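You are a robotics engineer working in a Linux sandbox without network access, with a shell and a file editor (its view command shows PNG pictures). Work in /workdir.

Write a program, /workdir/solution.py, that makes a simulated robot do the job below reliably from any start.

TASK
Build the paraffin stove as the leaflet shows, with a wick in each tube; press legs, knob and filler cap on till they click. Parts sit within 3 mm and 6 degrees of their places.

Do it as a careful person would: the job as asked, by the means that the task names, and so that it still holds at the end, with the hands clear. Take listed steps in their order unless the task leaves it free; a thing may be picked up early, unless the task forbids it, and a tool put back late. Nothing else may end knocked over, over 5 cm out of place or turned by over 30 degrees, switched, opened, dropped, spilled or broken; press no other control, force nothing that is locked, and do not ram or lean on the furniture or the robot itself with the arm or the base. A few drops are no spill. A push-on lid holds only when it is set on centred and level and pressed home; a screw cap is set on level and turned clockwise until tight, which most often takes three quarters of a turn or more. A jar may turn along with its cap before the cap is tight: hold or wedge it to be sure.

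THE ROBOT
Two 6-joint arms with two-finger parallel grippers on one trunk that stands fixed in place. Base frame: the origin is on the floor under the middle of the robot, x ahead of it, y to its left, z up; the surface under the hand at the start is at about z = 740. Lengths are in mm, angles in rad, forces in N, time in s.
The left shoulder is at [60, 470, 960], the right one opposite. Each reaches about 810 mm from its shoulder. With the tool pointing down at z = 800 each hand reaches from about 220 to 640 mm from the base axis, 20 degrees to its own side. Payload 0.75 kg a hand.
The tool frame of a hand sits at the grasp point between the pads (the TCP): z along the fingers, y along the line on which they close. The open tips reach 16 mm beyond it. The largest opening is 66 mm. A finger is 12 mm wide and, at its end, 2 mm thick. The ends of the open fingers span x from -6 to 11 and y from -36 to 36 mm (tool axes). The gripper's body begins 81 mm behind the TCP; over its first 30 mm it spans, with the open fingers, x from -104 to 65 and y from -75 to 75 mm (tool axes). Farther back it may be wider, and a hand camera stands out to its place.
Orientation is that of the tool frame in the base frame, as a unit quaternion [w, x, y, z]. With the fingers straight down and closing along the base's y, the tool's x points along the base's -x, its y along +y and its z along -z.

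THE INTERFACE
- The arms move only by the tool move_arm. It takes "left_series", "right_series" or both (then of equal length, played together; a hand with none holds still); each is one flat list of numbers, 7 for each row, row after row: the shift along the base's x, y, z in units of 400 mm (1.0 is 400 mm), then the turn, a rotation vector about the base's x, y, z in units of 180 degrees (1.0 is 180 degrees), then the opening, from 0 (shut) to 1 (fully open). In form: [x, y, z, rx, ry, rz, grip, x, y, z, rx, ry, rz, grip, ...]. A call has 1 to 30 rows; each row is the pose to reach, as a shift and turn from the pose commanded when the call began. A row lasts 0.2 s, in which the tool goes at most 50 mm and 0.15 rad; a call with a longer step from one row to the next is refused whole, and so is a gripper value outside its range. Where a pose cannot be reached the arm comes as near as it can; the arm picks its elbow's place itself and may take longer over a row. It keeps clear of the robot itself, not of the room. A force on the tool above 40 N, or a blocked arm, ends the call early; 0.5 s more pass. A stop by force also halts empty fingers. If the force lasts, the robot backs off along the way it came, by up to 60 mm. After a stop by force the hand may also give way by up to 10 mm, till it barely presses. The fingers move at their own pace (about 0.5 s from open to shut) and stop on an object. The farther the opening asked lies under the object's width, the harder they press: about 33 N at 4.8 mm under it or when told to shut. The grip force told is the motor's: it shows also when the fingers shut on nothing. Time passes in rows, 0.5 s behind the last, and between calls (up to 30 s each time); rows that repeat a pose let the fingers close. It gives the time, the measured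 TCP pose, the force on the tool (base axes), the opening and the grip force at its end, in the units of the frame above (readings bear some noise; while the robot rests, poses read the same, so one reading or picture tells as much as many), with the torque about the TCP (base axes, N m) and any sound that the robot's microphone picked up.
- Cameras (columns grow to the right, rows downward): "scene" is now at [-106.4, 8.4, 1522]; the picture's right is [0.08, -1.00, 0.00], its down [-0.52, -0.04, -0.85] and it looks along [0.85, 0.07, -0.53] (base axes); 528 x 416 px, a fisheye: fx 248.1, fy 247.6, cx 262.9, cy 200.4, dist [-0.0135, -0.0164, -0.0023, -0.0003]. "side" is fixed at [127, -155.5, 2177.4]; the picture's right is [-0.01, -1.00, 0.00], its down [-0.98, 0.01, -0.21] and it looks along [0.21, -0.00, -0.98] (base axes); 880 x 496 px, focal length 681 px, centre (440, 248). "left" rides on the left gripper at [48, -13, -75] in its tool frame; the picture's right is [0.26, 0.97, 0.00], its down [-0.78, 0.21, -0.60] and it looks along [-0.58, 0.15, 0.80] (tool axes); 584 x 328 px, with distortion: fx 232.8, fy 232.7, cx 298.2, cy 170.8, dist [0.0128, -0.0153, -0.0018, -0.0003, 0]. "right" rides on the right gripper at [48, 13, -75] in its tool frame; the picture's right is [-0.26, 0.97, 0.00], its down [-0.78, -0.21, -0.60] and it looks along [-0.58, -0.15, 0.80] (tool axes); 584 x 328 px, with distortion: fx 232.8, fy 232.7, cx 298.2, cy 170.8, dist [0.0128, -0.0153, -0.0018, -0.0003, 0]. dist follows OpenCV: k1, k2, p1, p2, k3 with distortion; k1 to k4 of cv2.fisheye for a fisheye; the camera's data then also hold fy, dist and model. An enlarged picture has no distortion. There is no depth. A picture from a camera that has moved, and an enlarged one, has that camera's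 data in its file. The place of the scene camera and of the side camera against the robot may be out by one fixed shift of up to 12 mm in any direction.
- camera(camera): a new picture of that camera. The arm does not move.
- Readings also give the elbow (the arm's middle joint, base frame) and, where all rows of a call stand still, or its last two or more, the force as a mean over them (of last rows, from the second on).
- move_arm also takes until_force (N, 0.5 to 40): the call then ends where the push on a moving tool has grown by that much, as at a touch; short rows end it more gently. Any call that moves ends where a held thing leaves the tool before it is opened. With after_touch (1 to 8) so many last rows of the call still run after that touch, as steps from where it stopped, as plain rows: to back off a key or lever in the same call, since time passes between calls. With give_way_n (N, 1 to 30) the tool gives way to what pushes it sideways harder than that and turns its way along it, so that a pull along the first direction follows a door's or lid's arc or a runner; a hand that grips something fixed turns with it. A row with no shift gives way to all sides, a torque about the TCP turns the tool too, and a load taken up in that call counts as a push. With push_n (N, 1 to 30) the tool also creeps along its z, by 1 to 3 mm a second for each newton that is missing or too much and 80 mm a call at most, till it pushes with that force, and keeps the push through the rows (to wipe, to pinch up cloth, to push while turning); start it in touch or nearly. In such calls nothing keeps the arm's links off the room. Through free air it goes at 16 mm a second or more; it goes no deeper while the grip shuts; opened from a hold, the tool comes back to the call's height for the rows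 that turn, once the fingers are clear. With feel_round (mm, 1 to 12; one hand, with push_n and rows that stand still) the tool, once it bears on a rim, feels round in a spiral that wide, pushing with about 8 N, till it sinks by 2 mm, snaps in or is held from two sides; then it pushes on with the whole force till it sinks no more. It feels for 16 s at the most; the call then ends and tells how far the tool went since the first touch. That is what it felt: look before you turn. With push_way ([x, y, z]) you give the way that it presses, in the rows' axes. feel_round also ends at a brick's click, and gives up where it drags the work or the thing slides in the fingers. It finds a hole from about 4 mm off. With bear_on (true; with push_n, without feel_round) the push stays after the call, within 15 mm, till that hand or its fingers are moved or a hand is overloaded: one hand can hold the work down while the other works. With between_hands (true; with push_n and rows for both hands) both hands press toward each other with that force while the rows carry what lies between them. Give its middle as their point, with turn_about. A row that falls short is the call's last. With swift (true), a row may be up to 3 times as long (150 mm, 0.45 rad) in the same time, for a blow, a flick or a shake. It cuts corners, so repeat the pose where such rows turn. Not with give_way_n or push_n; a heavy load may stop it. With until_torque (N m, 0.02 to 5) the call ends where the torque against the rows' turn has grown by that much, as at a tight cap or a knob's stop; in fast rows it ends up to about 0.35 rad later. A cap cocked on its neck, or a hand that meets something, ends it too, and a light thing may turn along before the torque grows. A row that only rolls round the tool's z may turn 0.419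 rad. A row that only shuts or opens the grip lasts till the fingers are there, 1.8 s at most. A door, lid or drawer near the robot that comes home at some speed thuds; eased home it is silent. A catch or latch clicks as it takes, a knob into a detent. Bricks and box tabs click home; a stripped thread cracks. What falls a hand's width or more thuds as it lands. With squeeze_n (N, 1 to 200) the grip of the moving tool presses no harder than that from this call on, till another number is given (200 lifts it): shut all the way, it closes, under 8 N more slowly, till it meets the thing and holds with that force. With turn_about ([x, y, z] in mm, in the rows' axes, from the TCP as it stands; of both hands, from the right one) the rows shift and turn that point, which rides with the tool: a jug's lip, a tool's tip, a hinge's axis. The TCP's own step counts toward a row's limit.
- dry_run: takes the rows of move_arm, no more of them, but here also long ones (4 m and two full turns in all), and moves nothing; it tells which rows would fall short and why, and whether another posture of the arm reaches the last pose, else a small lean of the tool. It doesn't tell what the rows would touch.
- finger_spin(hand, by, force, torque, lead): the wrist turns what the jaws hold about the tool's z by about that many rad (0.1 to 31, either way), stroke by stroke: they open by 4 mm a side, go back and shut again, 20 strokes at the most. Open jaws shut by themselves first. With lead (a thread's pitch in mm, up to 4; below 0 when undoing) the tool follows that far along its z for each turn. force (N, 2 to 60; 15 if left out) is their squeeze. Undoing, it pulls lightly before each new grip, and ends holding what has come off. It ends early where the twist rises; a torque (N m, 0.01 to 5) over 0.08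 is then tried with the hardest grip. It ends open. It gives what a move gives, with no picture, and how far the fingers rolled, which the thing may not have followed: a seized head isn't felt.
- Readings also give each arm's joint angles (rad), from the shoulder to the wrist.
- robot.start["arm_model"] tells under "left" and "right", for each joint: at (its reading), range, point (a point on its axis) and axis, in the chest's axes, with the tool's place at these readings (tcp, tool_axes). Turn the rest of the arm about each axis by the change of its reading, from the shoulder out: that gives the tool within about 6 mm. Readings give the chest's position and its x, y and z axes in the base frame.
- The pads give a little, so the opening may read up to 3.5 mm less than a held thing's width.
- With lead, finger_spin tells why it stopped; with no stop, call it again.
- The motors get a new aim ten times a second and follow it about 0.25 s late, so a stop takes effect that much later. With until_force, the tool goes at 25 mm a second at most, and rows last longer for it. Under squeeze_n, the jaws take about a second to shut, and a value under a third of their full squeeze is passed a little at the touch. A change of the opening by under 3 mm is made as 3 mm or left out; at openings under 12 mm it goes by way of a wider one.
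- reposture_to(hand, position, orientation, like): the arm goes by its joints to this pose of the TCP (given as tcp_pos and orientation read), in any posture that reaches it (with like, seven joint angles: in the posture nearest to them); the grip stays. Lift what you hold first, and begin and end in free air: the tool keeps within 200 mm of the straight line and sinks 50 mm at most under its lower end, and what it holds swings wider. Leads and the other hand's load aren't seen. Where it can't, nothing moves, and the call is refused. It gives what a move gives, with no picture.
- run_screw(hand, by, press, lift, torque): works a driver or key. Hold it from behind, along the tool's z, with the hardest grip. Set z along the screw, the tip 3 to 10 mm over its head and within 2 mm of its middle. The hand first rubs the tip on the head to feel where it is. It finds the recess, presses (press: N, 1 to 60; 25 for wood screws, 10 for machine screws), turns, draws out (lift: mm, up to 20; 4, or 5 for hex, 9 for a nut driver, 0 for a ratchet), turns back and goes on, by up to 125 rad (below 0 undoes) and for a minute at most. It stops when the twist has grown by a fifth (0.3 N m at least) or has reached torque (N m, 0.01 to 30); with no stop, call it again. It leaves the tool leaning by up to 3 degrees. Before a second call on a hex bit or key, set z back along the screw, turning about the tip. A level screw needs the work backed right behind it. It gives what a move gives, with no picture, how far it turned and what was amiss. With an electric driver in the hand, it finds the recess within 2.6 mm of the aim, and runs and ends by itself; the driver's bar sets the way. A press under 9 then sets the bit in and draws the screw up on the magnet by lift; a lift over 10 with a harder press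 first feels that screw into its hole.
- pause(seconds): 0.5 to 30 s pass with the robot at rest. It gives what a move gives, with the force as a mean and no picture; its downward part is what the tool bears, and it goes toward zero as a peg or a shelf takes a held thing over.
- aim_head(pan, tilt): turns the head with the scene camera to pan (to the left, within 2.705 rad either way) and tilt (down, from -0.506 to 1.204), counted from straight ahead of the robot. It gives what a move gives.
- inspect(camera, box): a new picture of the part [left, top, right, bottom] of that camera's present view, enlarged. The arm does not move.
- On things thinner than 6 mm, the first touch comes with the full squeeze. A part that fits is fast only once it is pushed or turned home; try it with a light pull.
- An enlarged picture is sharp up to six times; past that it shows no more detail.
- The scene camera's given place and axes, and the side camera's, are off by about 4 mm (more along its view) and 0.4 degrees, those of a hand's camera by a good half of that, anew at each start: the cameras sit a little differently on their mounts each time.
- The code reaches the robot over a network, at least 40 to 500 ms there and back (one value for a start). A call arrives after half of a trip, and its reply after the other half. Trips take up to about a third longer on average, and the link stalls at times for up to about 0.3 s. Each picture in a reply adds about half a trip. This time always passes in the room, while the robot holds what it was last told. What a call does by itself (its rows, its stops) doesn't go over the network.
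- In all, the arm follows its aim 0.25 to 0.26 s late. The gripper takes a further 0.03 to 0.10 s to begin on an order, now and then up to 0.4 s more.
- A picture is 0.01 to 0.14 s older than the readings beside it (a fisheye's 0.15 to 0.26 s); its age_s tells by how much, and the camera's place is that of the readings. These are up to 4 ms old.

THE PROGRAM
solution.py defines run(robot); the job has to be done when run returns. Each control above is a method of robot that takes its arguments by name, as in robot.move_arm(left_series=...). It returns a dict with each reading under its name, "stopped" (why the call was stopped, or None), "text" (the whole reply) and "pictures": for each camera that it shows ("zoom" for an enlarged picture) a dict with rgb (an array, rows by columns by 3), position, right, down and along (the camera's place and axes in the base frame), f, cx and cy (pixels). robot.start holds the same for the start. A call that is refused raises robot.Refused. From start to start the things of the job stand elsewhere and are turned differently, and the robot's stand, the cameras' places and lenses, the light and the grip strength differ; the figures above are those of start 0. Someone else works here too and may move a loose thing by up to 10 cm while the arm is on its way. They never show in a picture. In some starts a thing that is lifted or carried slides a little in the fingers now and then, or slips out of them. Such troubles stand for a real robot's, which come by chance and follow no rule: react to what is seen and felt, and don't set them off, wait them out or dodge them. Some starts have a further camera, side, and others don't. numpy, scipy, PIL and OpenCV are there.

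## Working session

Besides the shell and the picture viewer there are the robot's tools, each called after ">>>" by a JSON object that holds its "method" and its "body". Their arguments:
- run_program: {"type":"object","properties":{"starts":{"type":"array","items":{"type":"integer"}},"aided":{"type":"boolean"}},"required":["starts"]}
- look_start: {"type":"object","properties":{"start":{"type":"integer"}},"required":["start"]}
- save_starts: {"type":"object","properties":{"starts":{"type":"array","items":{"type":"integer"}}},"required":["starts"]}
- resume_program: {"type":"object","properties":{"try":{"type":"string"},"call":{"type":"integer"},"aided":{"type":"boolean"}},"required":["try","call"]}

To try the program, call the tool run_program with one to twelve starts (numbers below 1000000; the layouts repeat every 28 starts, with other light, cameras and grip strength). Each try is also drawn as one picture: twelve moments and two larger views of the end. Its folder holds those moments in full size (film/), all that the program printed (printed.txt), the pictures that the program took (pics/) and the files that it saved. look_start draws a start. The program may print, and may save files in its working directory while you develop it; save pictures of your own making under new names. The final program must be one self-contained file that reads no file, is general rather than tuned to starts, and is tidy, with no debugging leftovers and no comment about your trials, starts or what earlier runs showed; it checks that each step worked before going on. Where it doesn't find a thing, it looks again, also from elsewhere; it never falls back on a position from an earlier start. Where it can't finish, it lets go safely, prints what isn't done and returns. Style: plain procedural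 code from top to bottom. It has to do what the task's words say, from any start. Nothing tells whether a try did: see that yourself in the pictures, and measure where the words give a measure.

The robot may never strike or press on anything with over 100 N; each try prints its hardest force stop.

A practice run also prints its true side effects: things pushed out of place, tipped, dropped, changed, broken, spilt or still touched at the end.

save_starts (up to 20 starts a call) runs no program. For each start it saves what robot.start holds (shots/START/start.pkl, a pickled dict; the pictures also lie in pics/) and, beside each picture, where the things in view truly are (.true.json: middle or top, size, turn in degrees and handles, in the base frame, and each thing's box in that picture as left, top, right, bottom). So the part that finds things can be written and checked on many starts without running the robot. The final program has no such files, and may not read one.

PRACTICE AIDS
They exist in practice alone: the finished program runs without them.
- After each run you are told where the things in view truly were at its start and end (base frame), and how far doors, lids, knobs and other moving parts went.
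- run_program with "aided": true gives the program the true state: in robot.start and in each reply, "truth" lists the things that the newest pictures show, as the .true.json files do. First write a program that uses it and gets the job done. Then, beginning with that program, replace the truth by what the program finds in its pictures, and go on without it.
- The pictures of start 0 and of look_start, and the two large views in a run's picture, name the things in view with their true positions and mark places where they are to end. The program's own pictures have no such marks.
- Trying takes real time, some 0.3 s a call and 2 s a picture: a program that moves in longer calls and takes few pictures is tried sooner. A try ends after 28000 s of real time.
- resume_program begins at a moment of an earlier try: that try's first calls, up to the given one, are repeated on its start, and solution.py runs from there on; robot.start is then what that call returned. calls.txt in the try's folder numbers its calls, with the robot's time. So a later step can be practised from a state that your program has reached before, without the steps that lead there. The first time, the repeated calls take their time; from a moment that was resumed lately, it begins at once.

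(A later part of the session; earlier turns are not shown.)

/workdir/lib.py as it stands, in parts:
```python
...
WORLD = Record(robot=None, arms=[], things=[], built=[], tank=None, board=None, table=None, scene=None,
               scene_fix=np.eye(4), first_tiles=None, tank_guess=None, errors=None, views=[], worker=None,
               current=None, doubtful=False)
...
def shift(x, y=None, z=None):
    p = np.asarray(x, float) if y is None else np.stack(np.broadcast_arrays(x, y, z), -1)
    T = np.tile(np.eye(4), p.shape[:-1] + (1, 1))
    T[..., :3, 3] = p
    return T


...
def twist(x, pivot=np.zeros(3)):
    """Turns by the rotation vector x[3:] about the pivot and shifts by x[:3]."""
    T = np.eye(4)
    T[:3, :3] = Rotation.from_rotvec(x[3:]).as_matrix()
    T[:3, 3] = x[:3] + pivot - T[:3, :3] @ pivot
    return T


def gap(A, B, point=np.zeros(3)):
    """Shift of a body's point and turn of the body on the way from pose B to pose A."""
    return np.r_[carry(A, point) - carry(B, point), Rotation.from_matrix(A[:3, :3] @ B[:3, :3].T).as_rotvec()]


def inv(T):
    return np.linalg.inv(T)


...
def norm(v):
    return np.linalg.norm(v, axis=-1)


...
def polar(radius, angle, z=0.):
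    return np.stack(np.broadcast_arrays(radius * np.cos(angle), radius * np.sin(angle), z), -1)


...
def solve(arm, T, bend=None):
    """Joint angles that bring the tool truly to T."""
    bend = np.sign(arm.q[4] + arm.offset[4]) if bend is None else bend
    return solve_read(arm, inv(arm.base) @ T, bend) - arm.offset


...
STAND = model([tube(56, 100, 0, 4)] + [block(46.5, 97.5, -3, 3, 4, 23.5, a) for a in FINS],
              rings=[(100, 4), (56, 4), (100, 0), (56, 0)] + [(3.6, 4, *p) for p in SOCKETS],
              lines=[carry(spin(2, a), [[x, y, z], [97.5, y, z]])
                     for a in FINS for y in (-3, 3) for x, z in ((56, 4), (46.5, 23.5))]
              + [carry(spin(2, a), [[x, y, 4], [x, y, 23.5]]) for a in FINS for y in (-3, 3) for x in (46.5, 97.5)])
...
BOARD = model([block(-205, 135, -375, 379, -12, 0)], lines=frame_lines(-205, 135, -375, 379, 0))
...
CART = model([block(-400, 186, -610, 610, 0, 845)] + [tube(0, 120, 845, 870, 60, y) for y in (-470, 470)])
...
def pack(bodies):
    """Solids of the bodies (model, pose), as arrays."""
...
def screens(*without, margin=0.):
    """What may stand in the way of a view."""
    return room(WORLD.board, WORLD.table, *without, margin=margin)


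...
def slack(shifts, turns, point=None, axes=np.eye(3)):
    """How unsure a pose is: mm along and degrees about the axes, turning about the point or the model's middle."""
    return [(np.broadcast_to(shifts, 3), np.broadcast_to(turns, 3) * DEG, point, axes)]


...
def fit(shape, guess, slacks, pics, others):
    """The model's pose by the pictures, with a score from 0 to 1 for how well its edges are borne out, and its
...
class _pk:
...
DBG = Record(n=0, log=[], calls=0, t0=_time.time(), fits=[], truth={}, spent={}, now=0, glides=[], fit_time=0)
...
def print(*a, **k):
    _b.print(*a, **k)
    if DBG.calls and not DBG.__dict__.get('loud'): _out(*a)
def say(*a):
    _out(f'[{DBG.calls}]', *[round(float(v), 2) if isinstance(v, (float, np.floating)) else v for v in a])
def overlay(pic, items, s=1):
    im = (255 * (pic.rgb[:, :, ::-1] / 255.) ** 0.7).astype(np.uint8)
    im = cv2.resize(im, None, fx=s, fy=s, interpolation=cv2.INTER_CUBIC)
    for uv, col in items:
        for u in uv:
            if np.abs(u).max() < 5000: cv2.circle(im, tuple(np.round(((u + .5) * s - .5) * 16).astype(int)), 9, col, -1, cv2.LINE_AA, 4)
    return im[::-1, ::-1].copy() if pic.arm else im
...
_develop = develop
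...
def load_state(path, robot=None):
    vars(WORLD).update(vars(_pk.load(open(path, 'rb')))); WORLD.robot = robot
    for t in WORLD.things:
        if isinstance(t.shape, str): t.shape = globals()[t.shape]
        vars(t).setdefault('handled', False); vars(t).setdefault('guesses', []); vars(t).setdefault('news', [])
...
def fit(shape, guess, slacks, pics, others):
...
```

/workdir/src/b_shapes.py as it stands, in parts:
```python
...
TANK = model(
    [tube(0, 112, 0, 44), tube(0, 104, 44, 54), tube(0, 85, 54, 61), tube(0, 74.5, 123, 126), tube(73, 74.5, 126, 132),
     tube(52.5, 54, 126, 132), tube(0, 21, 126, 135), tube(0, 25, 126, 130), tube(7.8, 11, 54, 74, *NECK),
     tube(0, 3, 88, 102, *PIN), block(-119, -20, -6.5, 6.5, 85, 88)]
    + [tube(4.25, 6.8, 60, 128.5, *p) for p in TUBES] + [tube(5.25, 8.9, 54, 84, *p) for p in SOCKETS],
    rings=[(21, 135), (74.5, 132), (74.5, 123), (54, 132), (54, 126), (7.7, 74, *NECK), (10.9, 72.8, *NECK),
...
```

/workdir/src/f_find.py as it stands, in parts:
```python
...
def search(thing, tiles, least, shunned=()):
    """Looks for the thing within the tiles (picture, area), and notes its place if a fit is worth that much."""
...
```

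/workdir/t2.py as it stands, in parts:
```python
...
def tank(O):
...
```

```bash
cd /workdir; cat src/d_motion.py; sed -n 60,190p src/b_shapes.py
```

```text
# ---------------------------------------------------------------- moving

DRAG = ([0, 0, 3.5, 0], [-2, -21, 4, 16], [-2, -5, 5, 5], [0, 0, 5, 1], [0, -2, 5, 0], [0, 0, 6, 0])
DRAG_DOUBT = ([2, 0, 2, 0], [3, 9, 3, 5], [3, 4, 3, 3], [2, 3, 4, 2], [2, 3, 2, 2], [2, 0, 4, 0])


def settle_reading(arm, q, T, turn_noise, joint_noise=20.):
    """Joint angles that agree best with the angles q and the tool pose T (noise in mrad)."""
    weight = np.array([10.] * 3 + [1000 / turn_noise] * 3)
    A = np.vstack([jacobian(arm, q) * weight[:, None], np.eye(6) * 1000 / joint_noise])
    best = q
    for _ in range(2):
        miss = np.r_[gap(T, links(arm, best)[2]) * weight, (q - best) * 1000 / joint_noise]
        best = best + np.linalg.lstsq(A, miss, rcond=None)[0]
    return best


def read_pose(reply, side):
    T = shift(reply[side + '_tcp_pos'])
    T[:3, :3] = Rotation.from_quat(np.roll(reply[side + '_orientation'], -1)).as_matrix()
    return T


def take(reply):
    """Notes what a reply tells about the arms."""
    for arm in WORLD.arms:
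        q = np.array(reply[arm.side + '_joint angles'])[JOINTS] * arm.signs
        arm.q = settle_reading(arm, q, read_pose(reply, arm.side), 1.1, 0.6)
        arm.width = float(reply[arm.side + '_grip_width'])
    return listen(reply)


def listen(reply):
    """A click tells that the press-on part in work is fast; from then on it must not be pulled."""
    heard = ' '.join(line for line in reply.get('text', '').splitlines() if line.startswith('heard'))
    if WORLD.current and WORLD.current.shape.craft.forces and ('snap' in heard or 'click' in heard):
        WORLD.current.fast = True
    return reply


def make_arm(side, start):
    hand = 1 if side == 'left' else -1
    told = start['arm_model'][side]
    tool = shift(start[side + '_tcp_pos'])
    tool[:3, :3] = Rotation.from_matrix(np.transpose(told['tool_axes'])).as_matrix()
    mount = inv(tool) @ picture_pose(start['pictures'][side])
    arm = Record(side=side, signs=np.array([-hand, 1, 1, -hand, 1, -hand]), base=np.eye(4), offset=np.zeros(6),
                 shoulder=np.array(told['point'][1]) + np.round(start['chest position']), given_mount=mount,
                 mount=mount, width=66., grip=1., load=None, bearing=False, calibrated=False, retreat=None,
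                 rest=np.array([-0.1 * hand, -0.5, 1.9, 0, 1.2, 0]))
    arm.q = np.array(told['at'])[JOINTS] * arm.signs
    arm.aim = arm.q
    arm.drag = np.array(DRAG, float)
    arm.drag_cover = np.array([np.diag(np.square(doubt)) for doubt in DRAG_DOUBT], float)
    return arm


def other(arm):
    return WORLD.arms[arm is WORLD.arms[0]]


def drag_terms(arm, q, way):
    """A joint rests off its aim by a sag and, along the way it came, by friction; both grow with its load."""
    _, fore, tool = links(arm, q + 1e-4 * np.eye(7, 6, -1))
    height = 0.8 * fore[:, 2, 3] + 0.9 * carry(tool, -HAND * UP)[:, 2] + 0.6 * carry(tool, -120 * UP)[:, 2]
    load = (height[0] - height[1:]) * 1e4 / [1, 900, 450, 48, 48, 1]
    return np.stack([np.ones(6), load, way, way * np.abs(load)], 1)


def strain_for(arm, q, point, force):
    """How far the aims must lead for the point (tool frame) to push with this force."""
    return jacobian(arm, q, point)[:3].T @ force / 1000 / STIFFNESS


def aim_for(arm, q, way=np.zeros(6)):
    aim = q + (drag_terms(arm, q, way) * arm.drag).sum(1) / 1000
    if arm.load and arm.bearing:
        aim += strain_for(arm, q, carry(arm.load.hold, arm.load.shape.middle), arm.load.shape.craft.weight * UP)
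    return aim


def learn_drag(arm, before, goal, way):
    """Corrects sag and friction by where the joints came to rest."""
    terms, miss = drag_terms(arm, goal, way), (goal - arm.q) * 1000
    wander = 0.05 + min(3, 6 * np.abs(goal - before).max())
    for j in np.nonzero(np.abs(way) > 0.99)[0]:
        cover = arm.drag_cover[j] + np.diag([wander, 0, wander, 0])
        gain = cover @ terms[j] / (terms[j] @ cover @ terms[j] + (1, 2, 2, 40, 12, 40)[j])
        arm.drag[j] += gain * np.clip(miss[j], -12, 12)
        arm.drag[j, 2:] = np.maximum(arm.drag[j, 2:], 0)
        arm.drag_cover[j] = cover - np.outer(gain, terms[j] @ cover)


def reposture(arm, aim):
    T = links(arm, aim)[2]
    like = np.insert(aim * arm.signs, 2, 0.)
    reply = take(WORLD.robot.reposture_to(hand=arm.side, position=T[:3, 3].tolist(), like=like.tolist(),
                                          orientation=np.roll(Rotation.from_matrix(T[:3, :3]).as_quat(), 1).tolist()))
    arm.aim = None if reply['stopped'] else aim
    return reply


def play(arm, aims):
    """Sends joint aims as rows. After a stop the last commanded pose is unknown and is first set anew."""
    if arm.aim is None:
        reposture(arm, aim_for(arm, arm.q))
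    if arm.aim is None:
        raise Trouble(f'the {arm.side} arm is held fast')
    steps = [arm.aim]
    for aim in aims:
        way = gap(links(arm, aim)[2], links(arm, steps[-1])[2])
        steps += list(np.linspace(steps[-1], aim, int(max(norm(way[:3]) / 35, norm(way[3:]) / 0.11)) + 2)[1:])
    poses = links(arm, np.array(steps[:31]))[2]
    rows = [np.r_[gap(T, poses[0]) / ([400] * 3 + [np.pi] * 3), arm.grip] for T in poses[1:]]
    reply = take(WORLD.robot.move_arm(**{arm.side + '_series': np.ravel(rows).tolist()}))
    arm.aim = None if reply['stopped'] or 'out of reach' in reply['text'] else steps[len(rows)]
    check_load(arm)
    return play(arm, steps[31:]) if steps[31:] and arm.aim is not None else reply


def check_load(arm):
    if arm.load and arm.width < 0.6:
        lose(arm.load, 'has slipped out of the fingers')


def lose(thing, how):
    """Forgets where a thing is; one that slips out right over the place it came from is first looked for there."""
    pose, home, thing.home = pose_of(thing), thing.home if thing.arm else None, None
    thing.last = carry(pose, thing.shape.middle)
    if thing.arm:
        thing.arm.load = None
    else:
        thing.not_at.append(thing.last)
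    thing.pose = home if home is not None and norm((pose - home)[:2, 3]) < 25 else None
    thing.arm, thing.examined, thing.guesses = None, False, []
    thing.tumbled |= thing.handled
    raise Trouble(f'the {thing.name} {how}')


def straight(A, B, steps):
    way = gap(B, A)
    return np.array([twist(way * (i + 1) / steps, A[:3, 3]) @ A for i in range(steps)])


def glide(arm, goal, pace=18., free=True):
    """Moves the tool straight to the goal, so many mm a row, and makes up for the joints' friction."""
    before, here = arm.q, tool_pose(arm)
    way = gap(goal, here)
    steps = int(np.clip(max(norm(way[:3]) / pace, norm(way[3:]) / 0.07) + 1, 1, 25))
    path = solve(arm, straight(here, goal, steps))
    moves = np.diff(np.vstack([before, path]), axis=0)
    if np.abs(moves).max() > 0.3 or not reachable(path, -0.08).all():
        raise Trouble(f'the {arm.side} arm cannot follow the way')
    ways = np.clip(moves * steps / 0.0007, -1, 1)
    aims = [aim_for(arm, q, w) for q, w in zip(path, ways)]
    reply = play(arm, aims + [aims[-1], aim_for(arm, path[-1])])
    if free and not reply['stopped']:
        learn_drag(arm, before, path[-1], ways[-1])
    return reply


def go(arm, goal, within, point=PAD, free=True):
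    """Moves straight till the point, given in the tool frame, is where it should be; its height matters less."""
    stops = 0
    for _ in range(5 if free else 3):
        miss = gap(goal, tool_pose(arm), point)
        if norm(miss[:3] * [1, 1, 0.5]) < within and norm(miss[3:]) < 0.015 * within or stops > 1:
            break
        stops += bool(glide(arm, goal, 18 if free else 7, free)['stopped'])
    return norm(gap(goal, tool_pose(arm), point)[:3])


def set_grip(arm, width):
    """Opens the fingers to so many mm; 0 shuts them hard."""
    arm.grip = float(np.clip(width / 66, 0, 1))
    play(arm, [aim_for(arm, arm.q)] * 5)
    return arm.width


def open_wide(arm):
    if arm.grip < 1 and clearance(arm, arm.q, room(), width=66) > 5:
        set_grip(arm, 66)


def withdraw(arm):
    """Takes the hand straight back out of a tight spot."""
    goal, arm.retreat = arm.retreat, None
    if goal is not None:
        glide(arm, goal, 10, free=False)


def clearance(arm, q, solids, load=None, width=None, alone=False):
    """The least distance of the arm and its load from the room, its own base and the other arm."""
    centres, radii = arm_balls(arm, q, width, load)
    centres, radii = centres[..., :-3, :], radii[:-3]
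    least = (distance(centres, solids) - radii).min(-1)
    hand = slice(len(FINGERS) + len(GRIPPER) + 2)
    least = np.minimum(least, (norm(centres[..., hand, :2] - arm.shoulder[:2]) - radii[hand]).min(-1) - 70)
    least = np.minimum(least, np.minimum(720 - np.abs(centres[..., 1]).max(-1), centres[..., hand, 0].min(-1) - 60))
    return least if alone else np.minimum(least, apart(arm, centres, radii) - 20)


def apart(arm, centres, radii, their_q=None):
    theirs, their_radii = arm_balls(other(arm), other(arm).q if their_q is None else their_q)
    squares = (centres ** 2).sum(-1)[..., None] + (theirs ** 2).sum(-1) - 2 * centres @ theirs.T
    return (np.sqrt(np.maximum(squares, 0)) - their_radii - radii[:, None]).min((-1, -2))


def load_of(arm):
    return carry(arm.load.hold, arm.load.shape.beads) if arm.load else None


def detours(arm, ends, count):
    """Random postures above the two ends of a way, and above its middle."""
    moves = shift(RNG.uniform([-90, -60, 20], [30, 60, 240], (count, 3)))
    raised = [solve(arm, moves @ tool_pose(arm, q), np.sign(q[4] + arm.offset[4])) for q in ends]
    between = ends[0] + RNG.uniform(-0.2, 1.2, (2 * count, 1)).clip(0, 1) * (ends[1] - ends[0])
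    between += RNG.normal(size=(2 * count, 6)) * RNG.uniform(0, 0.5, (2 * count, 1))
    between[:, 1] -= RNG.uniform(0.05, 0.9, 2 * count)
    postures = np.vstack(raised + [between])
    return postures[reachable(postures) & (stretch(postures) < max(565, *stretch(ends)))]


def route(arm, goal):
    """Postures that lead to the goal well clear of the room, the other arm and the board: straight there, or by one
    or two detours, which are cut short with a load. Only near its ends may the way come closer."""
    solids, load = room(arm.load), load_of(arm)
    ends = np.array([arm.q, goal])

    def margins(path):
        centres, radii = arm_balls(arm, path, load=load)
        height = (centres[..., 2] - radii)[:, radii < 40].min(-1) - WORLD.board.pose[2, 3]
        between = apart(arm, centres[:, :-3], radii[:-3]) - 20
        return np.c_[clearance(arm, path, solids, load, alone=True), between, height]

    def roomy(path, more=0):
        growth = slope * norm((path[:, None] - ends) * LEVERS)[..., None]
        return (margins(path) > np.minimum([wanted + more, wanted, 115], (spare + growth).min(1))).all(1)

    def clear(a, b, more=0):
        path = np.linspace(a, b, int(norm((b - a) * LEVERS) / 25) + 3)
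        return roomy(path[1::4], more).all() and roomy(path, more).all()

    def trimmed(first, last):
        cuts = [ends + share * ([first, last] - ends) for share in (0.2, 0.3, 0.45, 0.6, 0.8) if arm.load]
        return [*next((cut for cut in cuts if clear(*cut, 10)), [first] if first is last else [first, last]), goal]

    spare, usual = margins(ends) - 3, 35 if arm.calibrated else 70
    for wanted, slope in (usual, 0.22), (usual, 0.15), (usual - 14, 0.15):
        if clear(*ends):
            return [goal]
        vias = detours(arm, ends, 40)
        outs, ins = [], []
        for via in sorted(vias[roomy(vias)], key=lambda q: norm((q - ends) * LEVERS).sum()):
            out, back = clear(ends[0], via), clear(via, goal)
            if out and back:
                return trimmed(via, via)
            outs, ins = outs + [via] * bool(out), ins + [via] * bool(back)
        pairs = [(a, b) for a in outs for b in ins]
        for i in RNG.permutation(len(pairs))[:80]:
            if clear(*pairs[i]):
                return trimmed(*pairs[i])
    return None


def work_free(arm):
    """Takes the hand a little way up or back, whichever is roomier, unless that brings it closer to something."""
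    here = tool_pose(arm)
    paths = solve(arm, np.array([[shift(d * way) @ here for d in range(0, 50, 8)]
                                 for way in (UP, unit(UP - here[:3, 2]), -here[:3, 2])]))
    gaps = clearance(arm, paths, room(arm.load), load_of(arm))
    fine = reachable(paths, -0.05).all(1) & (gaps.min(1) > gaps[:, 0] - 2)
    if fine.any():
        glide(arm, tool_pose(arm, paths[fine][gaps[fine].sum(1).argmax(), -1]), 10, free=False)
    return fine.any()


def travel(arm, goal):
    """Takes the arm to a posture by its joints; if need be, the other arm makes way and the hand first works free."""
    corners = route(arm, goal)
    if corners is None and not other(arm).load and norm(other(arm).q - other(arm).rest) > 0.3:
        park(other(arm), insist=False)
        corners = route(arm, goal)
    if corners is None and work_free(arm):
        corners = route(arm, goal)
    if corners is None:
        raise Trouble(f'the {arm.side} arm finds no clear way')
    for corner in corners:
        hops = int(np.abs((corner - arm.q) * [1, 1, 1, .6, .8, .4]).max() / 0.9) + 1
        for q in np.linspace(arm.q, corner, hops + 1)[1:]:
            hop(arm, q)


def hop(arm, q, splits=2):
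    """One move by the joints. In a stretched arm friction alone can pass for a force; there it goes on slowly."""
    for _ in range(4):
        try:
            stopped = reposture(arm, aim_for(arm, q, 0.8 * np.clip((q - arm.q) / 0.02, -1, 1)))['stopped']
        except WORLD.robot.Refused:
            if not splits:
                raise Trouble(f'the {arm.side} arm refuses its way')
            hop(arm, (arm.q + q) / 2, splits - 1)
            return hop(arm, q, splits - 1)
        check_load(arm)
        if np.abs(arm.q - q).max() < (0.12 if stopped else 0.4):
            return
        if stretch(arm.q) < 500 or not creep(arm, q):
            break
    raise Trouble(f'the {arm.side} arm was held up')


def creep(arm, q):
    """Goes slowly some way towards a posture, as far as the wrist stays bent; tells whether the arm got on."""
    start, length = arm.q, norm((q - arm.q) * LEVERS)
    path = start + np.outer(np.minimum(np.arange(1, 25) * 8 / length, 1), q - start)
    path = path[np.minimum.accumulate(path[:, 4] * np.sign(start[4])) > 0.12]
    if len(path):
        play(arm, [aim_for(arm, p, np.clip((q - start) / 0.02, -1, 1)) for p in path])
    return not len(path) or norm((arm.q - start) * LEVERS) > min(25, length / 2)


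def steady(arm):
    """Takes the strain off the joints, so that they stop creeping."""
    play(arm, [aim_for(arm, arm.q)] * 2)


def park(arm, insist=True):
    if norm(arm.q - arm.rest) > 0.15 and (insist or route(arm, arm.rest)):
        travel(arm, arm.rest)


def heading(azimuth, tilt, roll=0.):
    """Axes whose z leans from straight down towards the azimuth."""
    return spin(2, azimuth) @ spin(1, np.pi - np.asarray(tilt)) @ spin(2, roll)


def lookouts(arm, target, reach, tilts, azimuths=(-np.pi, np.pi), count=1500, spare=35):
    """Free postures in which the hand's camera looks at the target from the given distances and directions."""
    turn = heading(RNG.uniform(*azimuths, count), RNG.uniform(*tilts, count), RNG.uniform(-np.pi, np.pi, count))
    cameras = shift(target) @ turn @ shift(0, 0, -RNG.uniform(*reach, count)) @ spin(0, -0.25)
    q = np.vstack([solve(arm, cameras @ inv(arm.mount), bend) for bend in (1, -1)])
    q = q[reachable(q, 0.05) & (np.abs(q[:, 3]) < 2.0)][:400]
    return q[clearance(arm, q, room(arm.load), load_of(arm)) > spare] if len(q) else q


                        for r, h in ((27.6, 85), (48.5, 90), (69.1, 92)))
SPREADER = model([tube(0, 25, 0, 8), tube(0, 29.5, 8, 10.4), tube(0, 7, 10.4, 26.4), tube(0, 5.5, 26.4, 28)],
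                 rings=[(25, 1.2), (29.5, 8), (29.5, 10.4), (7, 10.4), (7, 26.4), (5.5, 28)], sides=[(7, 11, 26)])
STAND = model([tube(56, 100, 0, 4)] + [block(46.5, 97.5, -3, 3, 4, 23.5, a) for a in FINS],
              rings=[(100, 4), (56, 4), (100, 0), (56, 0)] + [(3.6, 4, *p) for p in SOCKETS],
              lines=[carry(spin(2, a), [[x, y, z], [97.5, y, z]])
                     for a in FINS for y in (-3, 3) for x, z in ((56, 4), (46.5, 23.5))]
              + [carry(spin(2, a), [[x, y, 4], [x, y, 23.5]]) for a in FINS for y in (-3, 3) for x in (46.5, 97.5)])
LEG_ENDS = model(LEG.solids, rings=LEG.rings, sides=[(5, 1, 14), (5, 152, 166), (3, 167, 176)])
SLENDER, SMALL, WIDE, REVERSIBLE = (WICK, LEG), (KNOB, CAP), (OUTER, SHIELD, STAND), (WICK, INNER, OUTER, SHIELD)
MOVABLE = (INNER, OUTER, SHIELD, SPREADER)
WICK_HOLES = [(x, y) for y in (-54, -18, 18, 54) for x in (-22.5, 22.5)]
LEG_HOLES = [(0, y) for y in (-40, 0, 40)]
WICK_RACK = model([block(-35, 35, -68, 68, 0, 30)], rings=[(3, 83, *p) for p in WICK_HOLES],
                  sides=[(4, 31, 82, *p) for p in WICK_HOLES], lines=frame_lines(-35, 35, -68, 68, 30))
LEG_RACK = model([block(-14, 14, -56, 56, 0, 40)], rings=[(2.5, 177, *p) for p in LEG_HOLES],
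                 sides=[(5, 41, 166, *p) for p in LEG_HOLES], lines=frame_lines(-14, 14, -56, 56, 40))
BATTENS = model([block(-85, 85, y - 5, y + 5, -12, 0) for y in (-40, 40)])
BOARD = model([block(-205, 135, -375, 379, -12, 0)], lines=frame_lines(-205, 135, -375, 379, 0))
TABLE = model([block(-240, 600, -800, 800, -60, -12), block(165, 400, -130, 600, -12, 330)])
CART = model([block(-400, 186, -610, 610, 0, 845)] + [tube(0, 120, 845, 870, 60, y) for y in (-470, 470)])

GRIPPER = np.array([(x, y, -87, 14) for x in (-6, 6) for y in np.linspace(-62, 62, 7)]
                   + [(x, y, z, 5.5) for x in (-14, 14) for y in (-72, -58, 58, 72) for z in (-77, -97)]
                   + [(x, side * y, -90, 10) for x, y in ((-19, 60), (-25, 42), (-28, 20)) for side in (1, -1)]
                   + [(x, y, z, 17) for x, z in ((-90, -110), (-72, -118)) for y in (-10, 10)]
                   + [(-45, 0, -121, 18), (-7, 0, -118, 28), (0, 0, -155, 36), (0, 0, -192, 37)], float)


def finger_edges(z):
    """Back edge, front edge, inner face and outer face of a shut finger at z in the tool frame."""
    return (np.interp(z, [-75, -66, 16], [-26, -31, -1]), np.interp(z, [-75, -62, -50, -39, 16], [18, 30, 32, 22, 10]),
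            0.102 * (16 - z), np.minimum(2 + 0.38 * (16 - z), 27))


def finger_balls():
    balls = []
    for z in (15, 11, 5, -3, -13, -26, -40, -54, -69):
        back, front, inner, outer = finger_edges(z)
        r = (outer - inner) / 2
        along = np.linspace(back + .7 * r, front - .7 * r, 3)
        balls += [(x, side * (inner + r), z, r) for x in along for side in (1, -1)]
    return np.array(balls)


FINGERS = finger_balls()


def arm_balls(arm, q, width=None, load=None):
    """Balls (centres and radii) that cover hand, load, wrist, forearm and upper arm, for any number of postures.
    The last three cover the shoulder."""
    upper, fore, tool = (arm.base @ T for T in links(arm, q + arm.offset))
    lens = arm.mount[:3, 3]
    groups = [(tool, np.vstack([FINGERS, GRIPPER, [*(lens + [4, 0, -7]), 14], [*(lens + [-17, 0, -11]), 8]])),
              (fore @ spin(2, (q + arm.offset)[..., 3]), np.array([(0, y, 234, 33) for y in (-19, 19)])),
              (fore, np.array([(0, 0, z, 44 if z == 0 else 34) for z in np.linspace(0, 280, 8)])),
              (upper, np.array([(0, 0, z, 44) for z in np.linspace(300, 0, 7)] + [(0, 0, -50, 70)]))]
    if load is not None:
        groups.insert(1, (tool, np.c_[load, np.zeros(len(load))]))
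    centres = np.concatenate([carry(T, balls[:, :3]) for T, balls in groups], -2)
    half_open = np.asarray(arm.width if width is None else width)[..., None, None] / 2
    centres[..., :len(FINGERS), :] += half_open * np.sign(FINGERS[:, 1:2]) * tool[..., None, :3, 1]
    return centres, np.concatenate([balls[:, 3] for _, balls in groups])


def pack(bodies):
    """Solids of the bodies (model, pose), as arrays."""
    solids = [(T @ S, half, inner) for shape, T in bodies for S, half, inner in shape.solids]
    into = inv(np.array([s[0] for s in solids]))
    return Record(turn=into[:, :3, :3].transpose(2, 1, 0).reshape(3, -1).astype(np.float32),
                  move=into[:, :3, 3].T.astype(np.float32), half=np.array([s[1] for s in solids], np.float32).T,
                  inner=np.array([s[2] for s in solids], np.float32))


def pose_of(thing):
    return tool_pose(thing.arm) @ thing.hold if thing.arm else thing.pose


def room(*without, margin=0.):
    """All that is known to stand about, but for the things named; it may be made wider by a margin."""
    bodies = [(t.shape, pose_of(t)) for t in WORLD.things if t.pose is not None and t not in without]
    solids = pack(bodies + [(CART, np.eye(4))])
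    solids.half[:2] += margin
    return solids


def screens(*without, margin=0.):
    """What may stand in the way of a view."""
    return room(WORLD.board, WORLD.table, *without, margin=margin)


def local(points, solids):
    return (points.astype(np.float32) @ solids.turn).reshape(points.shape[:-1] + solids.move.shape) + solids.move


def distance(points, solids):
    """Distance from each point to the nearest solid."""
    flat, out = points.reshape(-1, 3), []
    for i in range(0, len(flat), 2000):
        p = local(flat[i:i + 2000], solids)
        r, d = np.sqrt(p[:, 0] ** 2 + p[:, 1] ** 2), np.abs(p) - solids.half
        wall = np.maximum(np.where(solids.inner > 0, solids.inner - r, -99), r - solids.half[0])
        d[:, 0] = np.where(solids.inner < 0, d[:, 0], wall)
        d[:, 1, solids.inner >= 0] = -99
        out.append((np.sqrt((np.maximum(d, 0) ** 2).sum(1)) + np.minimum(d.max(1), 0)).min(1))
    return np.concatenate(out).reshape(points.shape[:-1])


def blocked(points, eye, solids, skin=0.6):
    """Which points lie behind a solid, seen from the eye."""
    o = local(points, solids)
    d = local(eye, solids) - o + 1e-6
    half = solids.half - np.array([[skin / 2], [skin / 2], [skin / 3]])
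    a, b = (-half - o) / d, (half - o) / d
    near = np.maximum(np.minimum(a, b).max(1), skin / norm(points - eye)[:, None])
    far = np.minimum(np.maximum(a, b).min(1), 1)
    closest = np.clip(-(o[:, :2] * d[:, :2]).sum(1) / (d[:, :2] ** 2).sum(1), near, far)
    r_min, r_near, r_far = (np.hypot(o[:, 0] + t * d[:, 0], o[:, 1] + t * d[:, 1]) for t in (closest, near, far))
    in_wall = (r_min < half[0]) & (np.maximum(r_near, r_far) > solids.inner + skin / 2)
    return ((near < far) & ((solids.inner < 0) | in_wall)).any(1)


def shaded(points, eye, centres, radii):
    """Which points lie behind one of the balls, seen from the eye."""
    keep = norm(centres - eye) > radii + 4
    c, reach = centres[keep] - eye, norm(points - eye)[:, None]
    along = unit(points - eye) @ c.T
    t = np.clip(along, 0, reach)
    return ((c * c).sum(1) - 2 * t * along + t * t < (radii[keep] + 1.5) ** 2).any(1)
```

```bash
cd /workdir; cat build.sh; cat t62.py | head -50; cat runs/035_start140/pics/800_zoom.json; cat dev/full.py; cat src/dbg.py
```

```text
#!/bin/bash
cd /workdir; cat src/[a-z]_*.py src/dbg.py > lib.py
[ -n "$1" ] && cat lib.py dev/common.py $1 > solution.py
python3 -c "import ast;ast.parse(open('solution.py').read())"
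import lib,glob,time
from lib import *
DBG.quiet=True
def spare(shape,hs):
    c=shape.craft; base=[i for i in range(len(c.grips))]; h0=carry(c.grips[0],PAD)[2]
    keep=[i for i in base if abs(carry(c.grips[i],PAD)[2]-h0)<4.9]
    return Record(**{**vars(c),'grips':np.vstack([shift(0,0,h-h0)@c.grips[keep] for h in hs]),'widths':np.tile(c.widths[keep],len(hs)),'merit':np.tile(c.merit[keep],len(hs)),'openings':np.tile(c.openings[keep],len(hs))})
for s in range(112,122):
    f=max(glob.glob(f'runs/034_start{s}/s*_*.state'),key=lambda f:int(f.split('_')[-1][:-6])); load_state(f)
    for a in WORLD.arms: a.q=a.aim=a.rest; a.load=None; a.width=66.
    for t in [t for t in WORLD.things if t.name=='junk' and t.pose is not None and t.shape in (WICK,LEG,CAP,KNOB)]:
        m=lambda:round(max([o.merit.max() for o in rate_picks(t)],default=-np.inf),1)
        t.arm=None; c=t.shape.craft; r=[m()]
        if t.shape in SLENDER:
            t.shape.craft=spare(t.shape,[t.shape.height*k for k in (.5,.7,.95)+(.1,.3)*(t.shape is LEG)]); r.append(m()); t.shape.craft=c
            t.shape.craft=Record(**{**vars(c),'openings':c.widths+6}); r.append(m()); t.shape.craft=c
        print(s,shape_name(t.shape),carry(t.pose,t.shape.middle).round(),t.pose[:3,2],[float(x) for x in r],flush=True)
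{"position": [356.5, -152.4, 1024.7], "right": [-0.2206, 0.0214, -0.9751], "down": [-0.934, -0.2929, 0.2048], "along": [-0.2812, 0.9559, 0.0847], "f": 434.1, "cx": 360.3, "cy": 318.9, "age_s": 0.018}_prepare = prepare
def prepare():
    save_state(f'b_{DBG.calls}'); _prepare(); save_state(f's0_{DBG.calls}')
def run(robot): guarded(_run, robot)
import pickle as _pickle, types as _types, time as _time, sys as _sys, traceback as _tb, os as _os
np.set_printoptions(precision=2, suppress=True, linewidth=200)
class _P(_pickle.Pickler):
    def reducer_override(self, o):
        return (_types.SimpleNamespace, (), dict(vars(o))) if type(o) is Record else NotImplemented
class _U(_pickle.Unpickler):
    def find_class(self, m, n): return Record if n == 'SimpleNamespace' else super().find_class(m, n)
class _pk:
    dump = staticmethod(lambda o, f: (_P(f).dump(o), f.close()))
    load = staticmethod(lambda f: _U(f).load())
DBG = Record(n=0, log=[], calls=0, t0=_time.time(), fits=[], truth={}, spent={}, now=0, glides=[], fit_time=0)
import builtins as _b
def _out(*a):
    if WORLD.robot is None and not DBG.calls or DBG.__dict__.get('loud'): return _b.print(*a)
    with open('say.txt', 'a') as f: _b.print(*a, file=f)
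def print(*a, **k):
    _b.print(*a, **k)
    if DBG.calls and not DBG.__dict__.get('loud'): _out(*a)
def say(*a):
    _out(f'[{DBG.calls}]', *[round(float(v), 2) if isinstance(v, (float, np.floating)) else v for v in a])
def overlay(pic, items, s=1):
    im = (255 * (pic.rgb[:, :, ::-1] / 255.) ** 0.7).astype(np.uint8)
    im = cv2.resize(im, None, fx=s, fy=s, interpolation=cv2.INTER_CUBIC)
    for uv, col in items:
        for u in uv:
            if np.abs(u).max() < 5000: cv2.circle(im, tuple(np.round(((u + .5) * s - .5) * 16).astype(int)), 9, col, -1, cv2.LINE_AA, 4)
    return im[::-1, ::-1].copy() if pic.arm else im
def shape_name(shape): return ([k for k, v in globals().items() if v is shape] + ['STOVE'])[0]
class Spy:
    def __init__(self, robot): self.r = robot; self.start = robot.start; self.Refused = robot.Refused
    def __getattr__(self, name):
        def f(**kw):
            t0 = _time.time(); r = getattr(self.r, name)(**kw); DBG.calls += 1; DBG.spent[name] = DBG.spent.get(name, 0) + _time.time() - t0; DBG.now = r.get('time_s', DBG.now)
            for t in r.get('truth') or []: DBG.truth[(t['name'], round(t['centre'][0] / 20), round(t['centre'][1] / 20))] = t
            DBG.log.append((name, kw, {k: v for k, v in r.items() if k not in ('pictures', 'truth')})); DBG.last = r
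            if r.get('stopped'): say('STOPPED', name, r['stopped'].replace('the force on the tool passed its limit at', 'F').replace('(the readings are from after the stop)', '')[:110])
            for l in r.get('text', '').split('\n'):
                if any(w in l for w in ('sound', 'click', 'thud', 'heard')): say('SOUND', l[:150])
            return r
        return f
def slim(o):
    d = {k: v for k, v in vars(o).items() if k not in ('fields', 'arm', 'stance', 'rgb')}
    d['arm'] = o.arm.side if o.arm else None; d['stance'] = [(q, w) for _, q, w in o.stance]; d['camera'] = camera_pose(o)
    return d
_develop = develop
def develop(p, arm):
    pic = _develop(p, arm); pic.id = DBG.calls
    return pic
def keep(pic, name):
    _pk.dump(dict(slim(pic), rgb=pic.rgb), open(name + '.pic', 'wb'))
def save_state(name):
    robot = WORLD.robot; WORLD.robot = None
    for p in [WORLD.scene] + [a.whole for a in WORLD.arms] + [p for p, _ in WORLD.first_tiles or []]: p.fields = {}
    shapes = [t.shape for t in WORLD.things]
    for t in WORLD.things:
        if t in WORLD.built: t.news = []
    for t in WORLD.things: t.shape = shape_name(t.shape) if any(v is t.shape for v in globals().values()) else t.shape
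    _pk.dump(WORLD, open(f'{name}.state', 'wb')); WORLD.robot = robot
    for t, s in zip(WORLD.things, shapes): t.shape = s
    say('state', name)
def load_state(path, robot=None):
    vars(WORLD).update(vars(_pk.load(open(path, 'rb')))); WORLD.robot = robot
    for t in WORLD.things:
        if isinstance(t.shape, str): t.shape = globals()[t.shape]
        vars(t).setdefault('handled', False); vars(t).setdefault('guesses', []); vars(t).setdefault('news', [])
def load_pic(path):
    d = _pk.load(open(path, 'rb')); d['arm'] = {a.side: a for a in WORLD.arms}.get(d['arm']); d['fields'] = {}; d.setdefault('faint', 0.04)
    d['stance'] = [(a, q, w) for a, (q, w) in zip(WORLD.arms, d['stance'])]
    return Record(**d)
_fit = fit
def fit(shape, guess, slacks, pics, others):
    t0 = _time.time(); r = _fit(shape, guess, slacks, pics, others); DBG.fit_time += _time.time() - t0
    if DBG.__dict__.get('quiet'): return r
    nm = shape_name(shape); DBG.n += 1
    d = gap(r.pose, guess, shape.middle)
    say(f'  fit{DBG.n}', nm, [p.id for p in pics], f'sc {r.score:.2f} n {r.count}', d[:3], d[3:] / DEG)
    if WORLD.robot:
        for p in pics:
            if not _os.path.exists(f'p{p.id}.pic'): keep(p, f'p{p.id}')
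        DBG.fits.append(dict(n=DBG.n, shape=nm, guess=guess, slacks=slacks, pics=[p.id for p in pics], others=others, pose=r.pose, score=r.score,
                             uv=[s.uv + s.A @ r.x if r.count else s.uv for s in r.seen]))
    return r
def guarded(job, robot):
    try: job(Spy(robot))
    except Exception: print(_tb.format_exc()[-600:])
    _pk.dump((DBG.log, DBG.fits, DBG.truth), open('log.pkl', 'wb'))
    _pk.dump(DBG.glides, open('glides.pkl', 'wb'))
    say('real time', _time.time() - DBG.t0, {k: round(v) for k, v in DBG.spent.items()}, 'fits', DBG.fit_time)
def named(n): return [t for t in WORLD.things if t.name == n]
```

```bash
cd /workdir; cat > t63.py <<'E'
import lib,glob,time,json,pickle
from lib import *
from PIL import Image
DBG.quiet=True
f=sorted(glob.glob('runs/034_start112/s0_*.state'))[0]; load_state(f)
arm=WORLD.arms[1]
for a in WORLD.arms: a.base=np.eye(4); a.offset=np.zeros(6); a.q=a.rest
WORLD.scene_fix=np.eye(4)
c=STAND.craft; face=[i for i in range(len(c.grips)) if c.widths[i]==4]
ims=[]
for n in (743,755,766,778,789,800):
    p=json.load(open(f'runs/035_start140/pics/{n}_zoom.json')); p['rgb']=np.array(Image.open(f'runs/035_start140/pics/{n}_zoom.png').convert('RGB'))
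    pic=lib._develop(p,None); pic.doubt=0.25
    tool=pic.given@inv(arm.given_mount)
    qs=[solve(arm,tool,b) for b in (1,-1)]; pic.stance=[(arm,qs[0],17.)]
    cart=pack([(CART,np.eye(4))])
    res=[]
    for i in face:
        T=tool@shift(0,0,70)@inv(c.grips[i])
        if T[2,2]<0.5: continue
        s=fit(STAND,T,slack(4,3),[pic],cart); res.append((s.score,s.count,i,s,T))
    res.sort(key=lambda r:-r[0])
    print(n,[(round(float(r[0]),2),r[1],r[2]) for r in res[:5]],gap(res[0][3].pose,res[0][4],STAND.middle)*[1,1,1,57,57,57],flush=True)
    s=res[0][3]; ims.append(cv2.resize(overlay(pic,[(s.seen[0].uv+s.seen[0].A@s.x,(0,255,0))]),(584,328)))
cv2.imwrite('/tmp/o.png',np.vstack([np.hstack(ims[:3]),np.hstack(ims[3:])]))
E
./build.sh; time python3 t63.py
```

```text
Traceback (most recent call last):
  File "/workdir/t63.py", line 5, in <module>
    f=sorted(glob.glob('runs/034_start112/s0_*.state'))[0]; load_state(f)
      ~~~~~~~~~~~~~~~~~~~~~~~~~~~~~~~~~~~~~~~~~~~~~~~~~^^^
IndexError: list index out of range

real	0m0.825s
user	0m0.749s
sys	0m0.102s
```

View /tmp/o.png

```text
The path /tmp/o.png does not exist. Please provide a valid path.
```

```bash
cd /workdir; ls runs/034_start112/*.state | head -3; sed -i "s#runs/034_start112/s0_\*.state#runs/034_start112/s*_*.state#" t63.py; time python3 t63.py
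```

```text
runs/034_start112/f_1000.state
runs/034_start112/f_1018.state
runs/034_start112/f_1068.state
743 [(0.59, 300, 375), (0.42, 110, 359), (0.31, 139, 367), (0.31, 153, 361), (0.27, 157, 337)] [-0.98  1.56 -2.78 -6.41 16.03 -0.39]
755 [(0.38, 129, 321), (0.38, 169, 388), (0.32, 146, 382), (0.31, 152, 377), (0.31, 153, 333)] [ -6.64  -2.15 -15.11  -0.61   3.17  -0.96]
766 [(0.28, 248, 371), (0.28, 156, 361), (0.26, 181, 327), (0.26, 86, 347), (0.26, 138, 335)] [-3.59  3.67 -2.9   2.53 -0.79  3.45]
778 [(0.44, 202, 351), (0.44, 288, 365), (0.4, 189, 345), (0.35, 216, 321), (0.34, 205, 327)] [-7.79 -5.26 -0.16 -3.89 14.8   4.68]
789 [(0.26, 217, 388), (0.26, 143, 345), (0.25, 166, 382), (0.24, 148, 341), (0.24, 150, 347)] [-1.32  0.98 -4.21  2.09  1.38  2.05]
800 [(0.33, 149, 365), (0.27, 237, 333), (0.24, 210, 341), (0.24, 199, 339), (0.23, 103, 335)] [-0.84 -0.7  -8.81  3.71 15.51  0.13]
real	0m16.387s
user	0m30.648s
sys	0m0.134s
```

View /tmp/o.png

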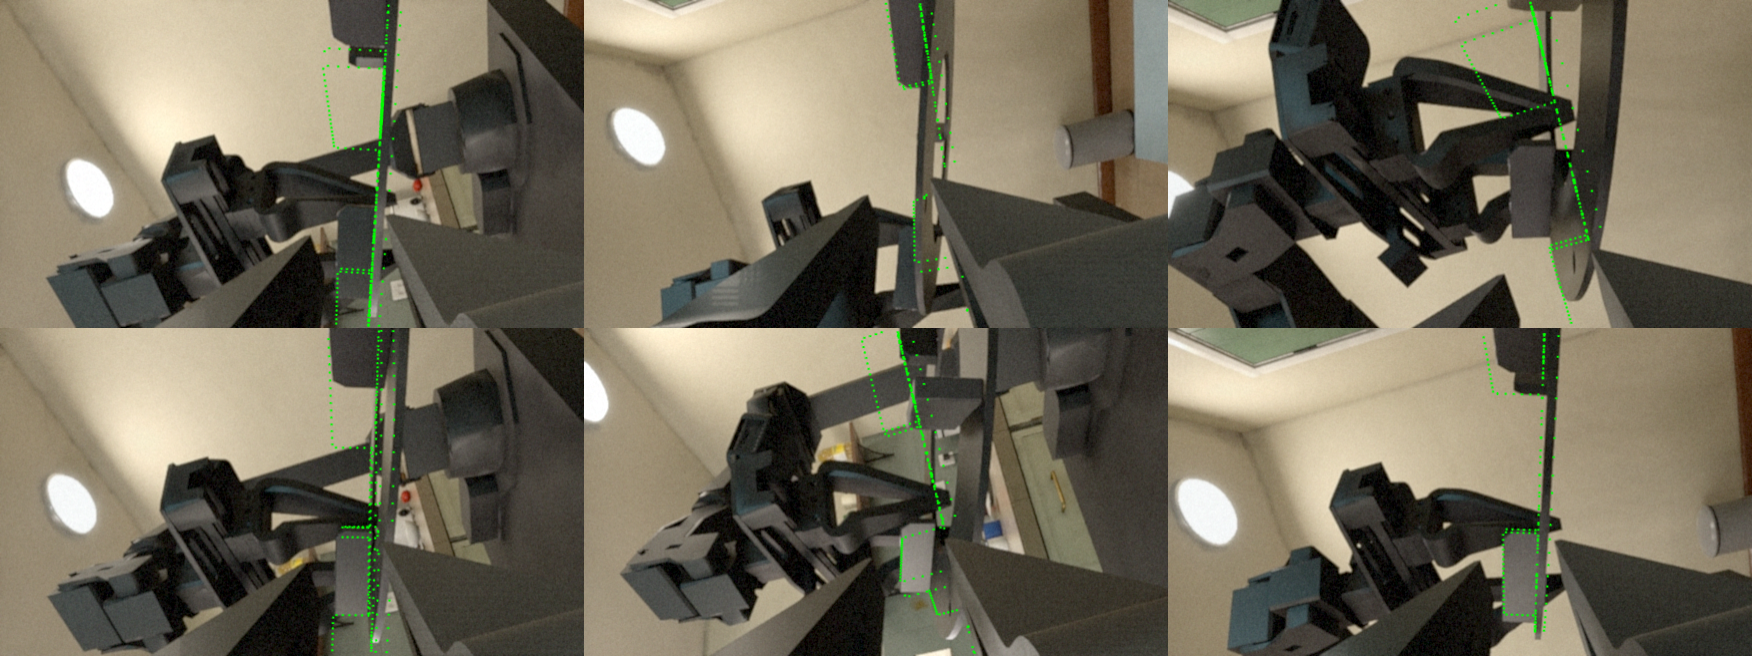

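```bash
cd /workdir; cat > t64.py <<'E'
import lib,glob,time
from lib import *
DBG.quiet=True
rng=np.random.default_rng(1)
for s in range(112,122):
    f=min(glob.glob(f'runs/034_start{s}/s*_*.state'),key=lambda f:int(f.split('_')[-1][:-6])); load_state(f)
    pics=[p for p,_ in WORLD.first_tiles]; true=WORLD.board.pose
    for p in pics: p.stance=[(a,a.rest,66.) for a in WORLD.arms]
    scr=screens(*[t for t in WORLD.things if t is not WORLD.tank])
    r=fit(BOARD,true,slack([8,8,.1],[.01,.01,1]),pics,scr); out=[f'{r.score:.2f} n{r.count} tank-board',gap(WORLD.tank.pose,true)[[0,1,5]]*[1,1,57],'|']
    for k in range(3):
        g=twist(np.r_[polar(rng.uniform(50,100),rng.uniform(0,7)),0,0,rng.normal()*0.0],true[:3,3])@true
        t=time.time(); a=fit(BOARD,g,slack([8,8,.1],[.01,.01,1]),pics,scr); b=fit(BOARD,g,slack([50,50,.1],[.01,.01,1]),pics,scr)
        out+=[f'{a.score:.2f} {b.score:.2f} miss {norm((b.pose-true)[:2,3]):.0f} |']
    print(s,*out,flush=True)
E
time python3 t64.py; grep -h "moved\|could not be calib" runs/0[23]*/printed.txt | sort | uniq -c
```

```text
112 0.61 n296 tank-board [-0.15  1.92 -0.05] | 0.26 0.61 miss 0 | 0.14 0.61 miss 0 | 0.38 0.61 miss 0 |
113 0.62 n281 tank-board [ 0.65  2.09 -0.02] | 0.28 0.63 miss 0 | 0.15 0.63 miss 0 | 0.14 0.63 miss 0 |
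114 0.67 n279 tank-board [ 25.8  -38.04   0.04] | 0.24 0.67 miss 0 | 0.47 0.67 miss 0 | 0.10 0.67 miss 0 |
115 0.70 n286 tank-board [-0.06  0.35  0.07] | 0.27 0.70 miss 1 | 0.32 0.71 miss 2 | 0.37 0.70 miss 2 |
116 0.71 n264 tank-board [-36.99  42.96  -0.29] | 0.41 0.71 miss 0 | 0.38 0.71 miss 0 | 0.37 0.71 miss 0 |
117 0.75 n282 tank-board [0.9  1.78 0.14] | 0.31 0.75 miss 1 | 0.30 0.75 miss 1 | 0.50 0.75 miss 1 |
118 0.70 n285 tank-board [0.2  2.06 0.03] | 0.48 0.70 miss 0 | 0.40 0.70 miss 0 | 0.33 0.70 miss 0 |
119 0.74 n283 tank-board [ 0.56  2.35 -0.1 ] | 0.27 0.74 miss 1 | 0.10 0.74 miss 1 | 0.54 0.74 miss 1 |
120 0.68 n282 tank-board [ 0.95  3.18 -0.  ] | 0.27 0.67 miss 2 | 0.36 0.68 miss 2 | 0.31 0.68 miss 2 |
121 0.68 n282 tank-board [-0.26  3.79 -0.21] | 0.36 0.68 miss 2 | 0.32 0.68 miss 2 | 0.21 0.68 miss 2 |
      1 stopped: row 2 steps farther than a row can; nothing moved; not fitted: outer sleeve, wind shield, flame spreader, leg, leg, leg, pot stand
      2 stopped: the arms could not be calibrated; not fitted: filler cap, knob, wick, wick, wick, wick, wick, wick, wick, wick, inner sleeve, outer sleeve, wind shield, flame spreader, leg, leg, leg, pot stand
      9 trying again: the left arm could not be calibrated
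      3 trying again: the right arm could not be calibrated
real	0m13.389s
user	0m21.978s
sys	0m0.343s
```

```bash
cd /workdir; cat > t65.py <<'E'
import lib,glob
from lib import *
out=[]
for d in sorted(glob.glob('runs/0[23]*_start*')):
    fs=glob.glob(d+'/s*_*.state')
    if not fs: continue
    try:
        W=lib._pk.load(open(min(fs,key=lambda f:int(f.split('_')[-1][:-6])),'rb'))
        out.append((round(float(norm(W.errors[:3]*15)),1),d[5:],(W.errors[:3]*15).round(1),round(float(W.errors[3]*5),1)))
    except Exception as e: pass
out.sort(key=lambda o:-o[0]); print(len(out)); 
for o in out[:12]: print(o)
print(np.percentile([o[0] for o in out],[10,50,90]))
E
python3 t65.py
```

```text
61
(21.3, '034_start120', array([20.3, -5.3,  3.7]), -0.2)
(18.0, '020_start11', array([-17.4,   0.8,   4.5]), -0.4)
(18.0, '021_start11', array([-17.4,   0.8,   4.5]), -0.4)
(18.0, '022_start11', array([-17.4,   0.8,   4.5]), -0.4)
(18.0, '023_start11', array([-17.4,   0.8,   4.5]), -0.4)
(18.0, '024_start11', array([-17.4,   0.8,   4.5]), -0.4)
(17.2, '034_start113', array([-14.3,  -9.7,   0. ]), -1.0)
(14.9, '034_start112', array([13.8, -3. , -4.7]), 0.6)
(13.3, '030_start52', array([ -6.1, -11.2,  -3.8]), -0.4)
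(13.1, '032_start95', array([-11.6,  -5.8,  -1.2]), 0.3)
(13.0, '030_start36', array([  5.7, -10.6,   5. ]), 0.2)
(12.5, '031_start70', array([ 1.7, 10.8, -6.2]), -0.6)
[ 3.4  8.2 17.2]
```

```bash
cd /workdir; cat > t66.py <<'E'
import glob,re
out=[]
for f in sorted(glob.glob('runs/0[23]*_start*/say.txt')):
    L=open(f).read().split('\n'); idx=[i for i,l in enumerate(L) if ' TANK ' in l and 'fit' in l]
    if not idx: continue
    nx=[l for l in L[idx[-1]:idx[-1]+8] if 'STOVE' in l][:1]
    for l in nx:
        m=re.search(r'sc ([\d.]+) n (\d+) \[(.*?)\]',l); v=[float(x) for x in m.group(3).split()]
        out.append((round(sum(x*x for x in v)**.5,1),float(m.group(1)),int(m.group(2)),f[5:-8]))
out.sort(); print(len(out),out[-8:]); print(sorted(o[1] for o in out)[:8])
E
python3 t66.py
```

```text
49 [(1.5, 0.71, 601, '029_start47'), (1.5, 0.75, 603, '030_start51'), (1.6, 0.69, 574, '031_start54'), (1.7, 0.66, 589, '031_start70'), (1.7, 0.67, 601, '031_start55'), (1.8, 0.71, 599, '029_start37'), (2.1, 0.67, 577, '030_start52'), (4.6, 0.66, 584, '030_start45')]
[0.64, 0.65, 0.65, 0.65, 0.66, 0.66, 0.66, 0.67]
```

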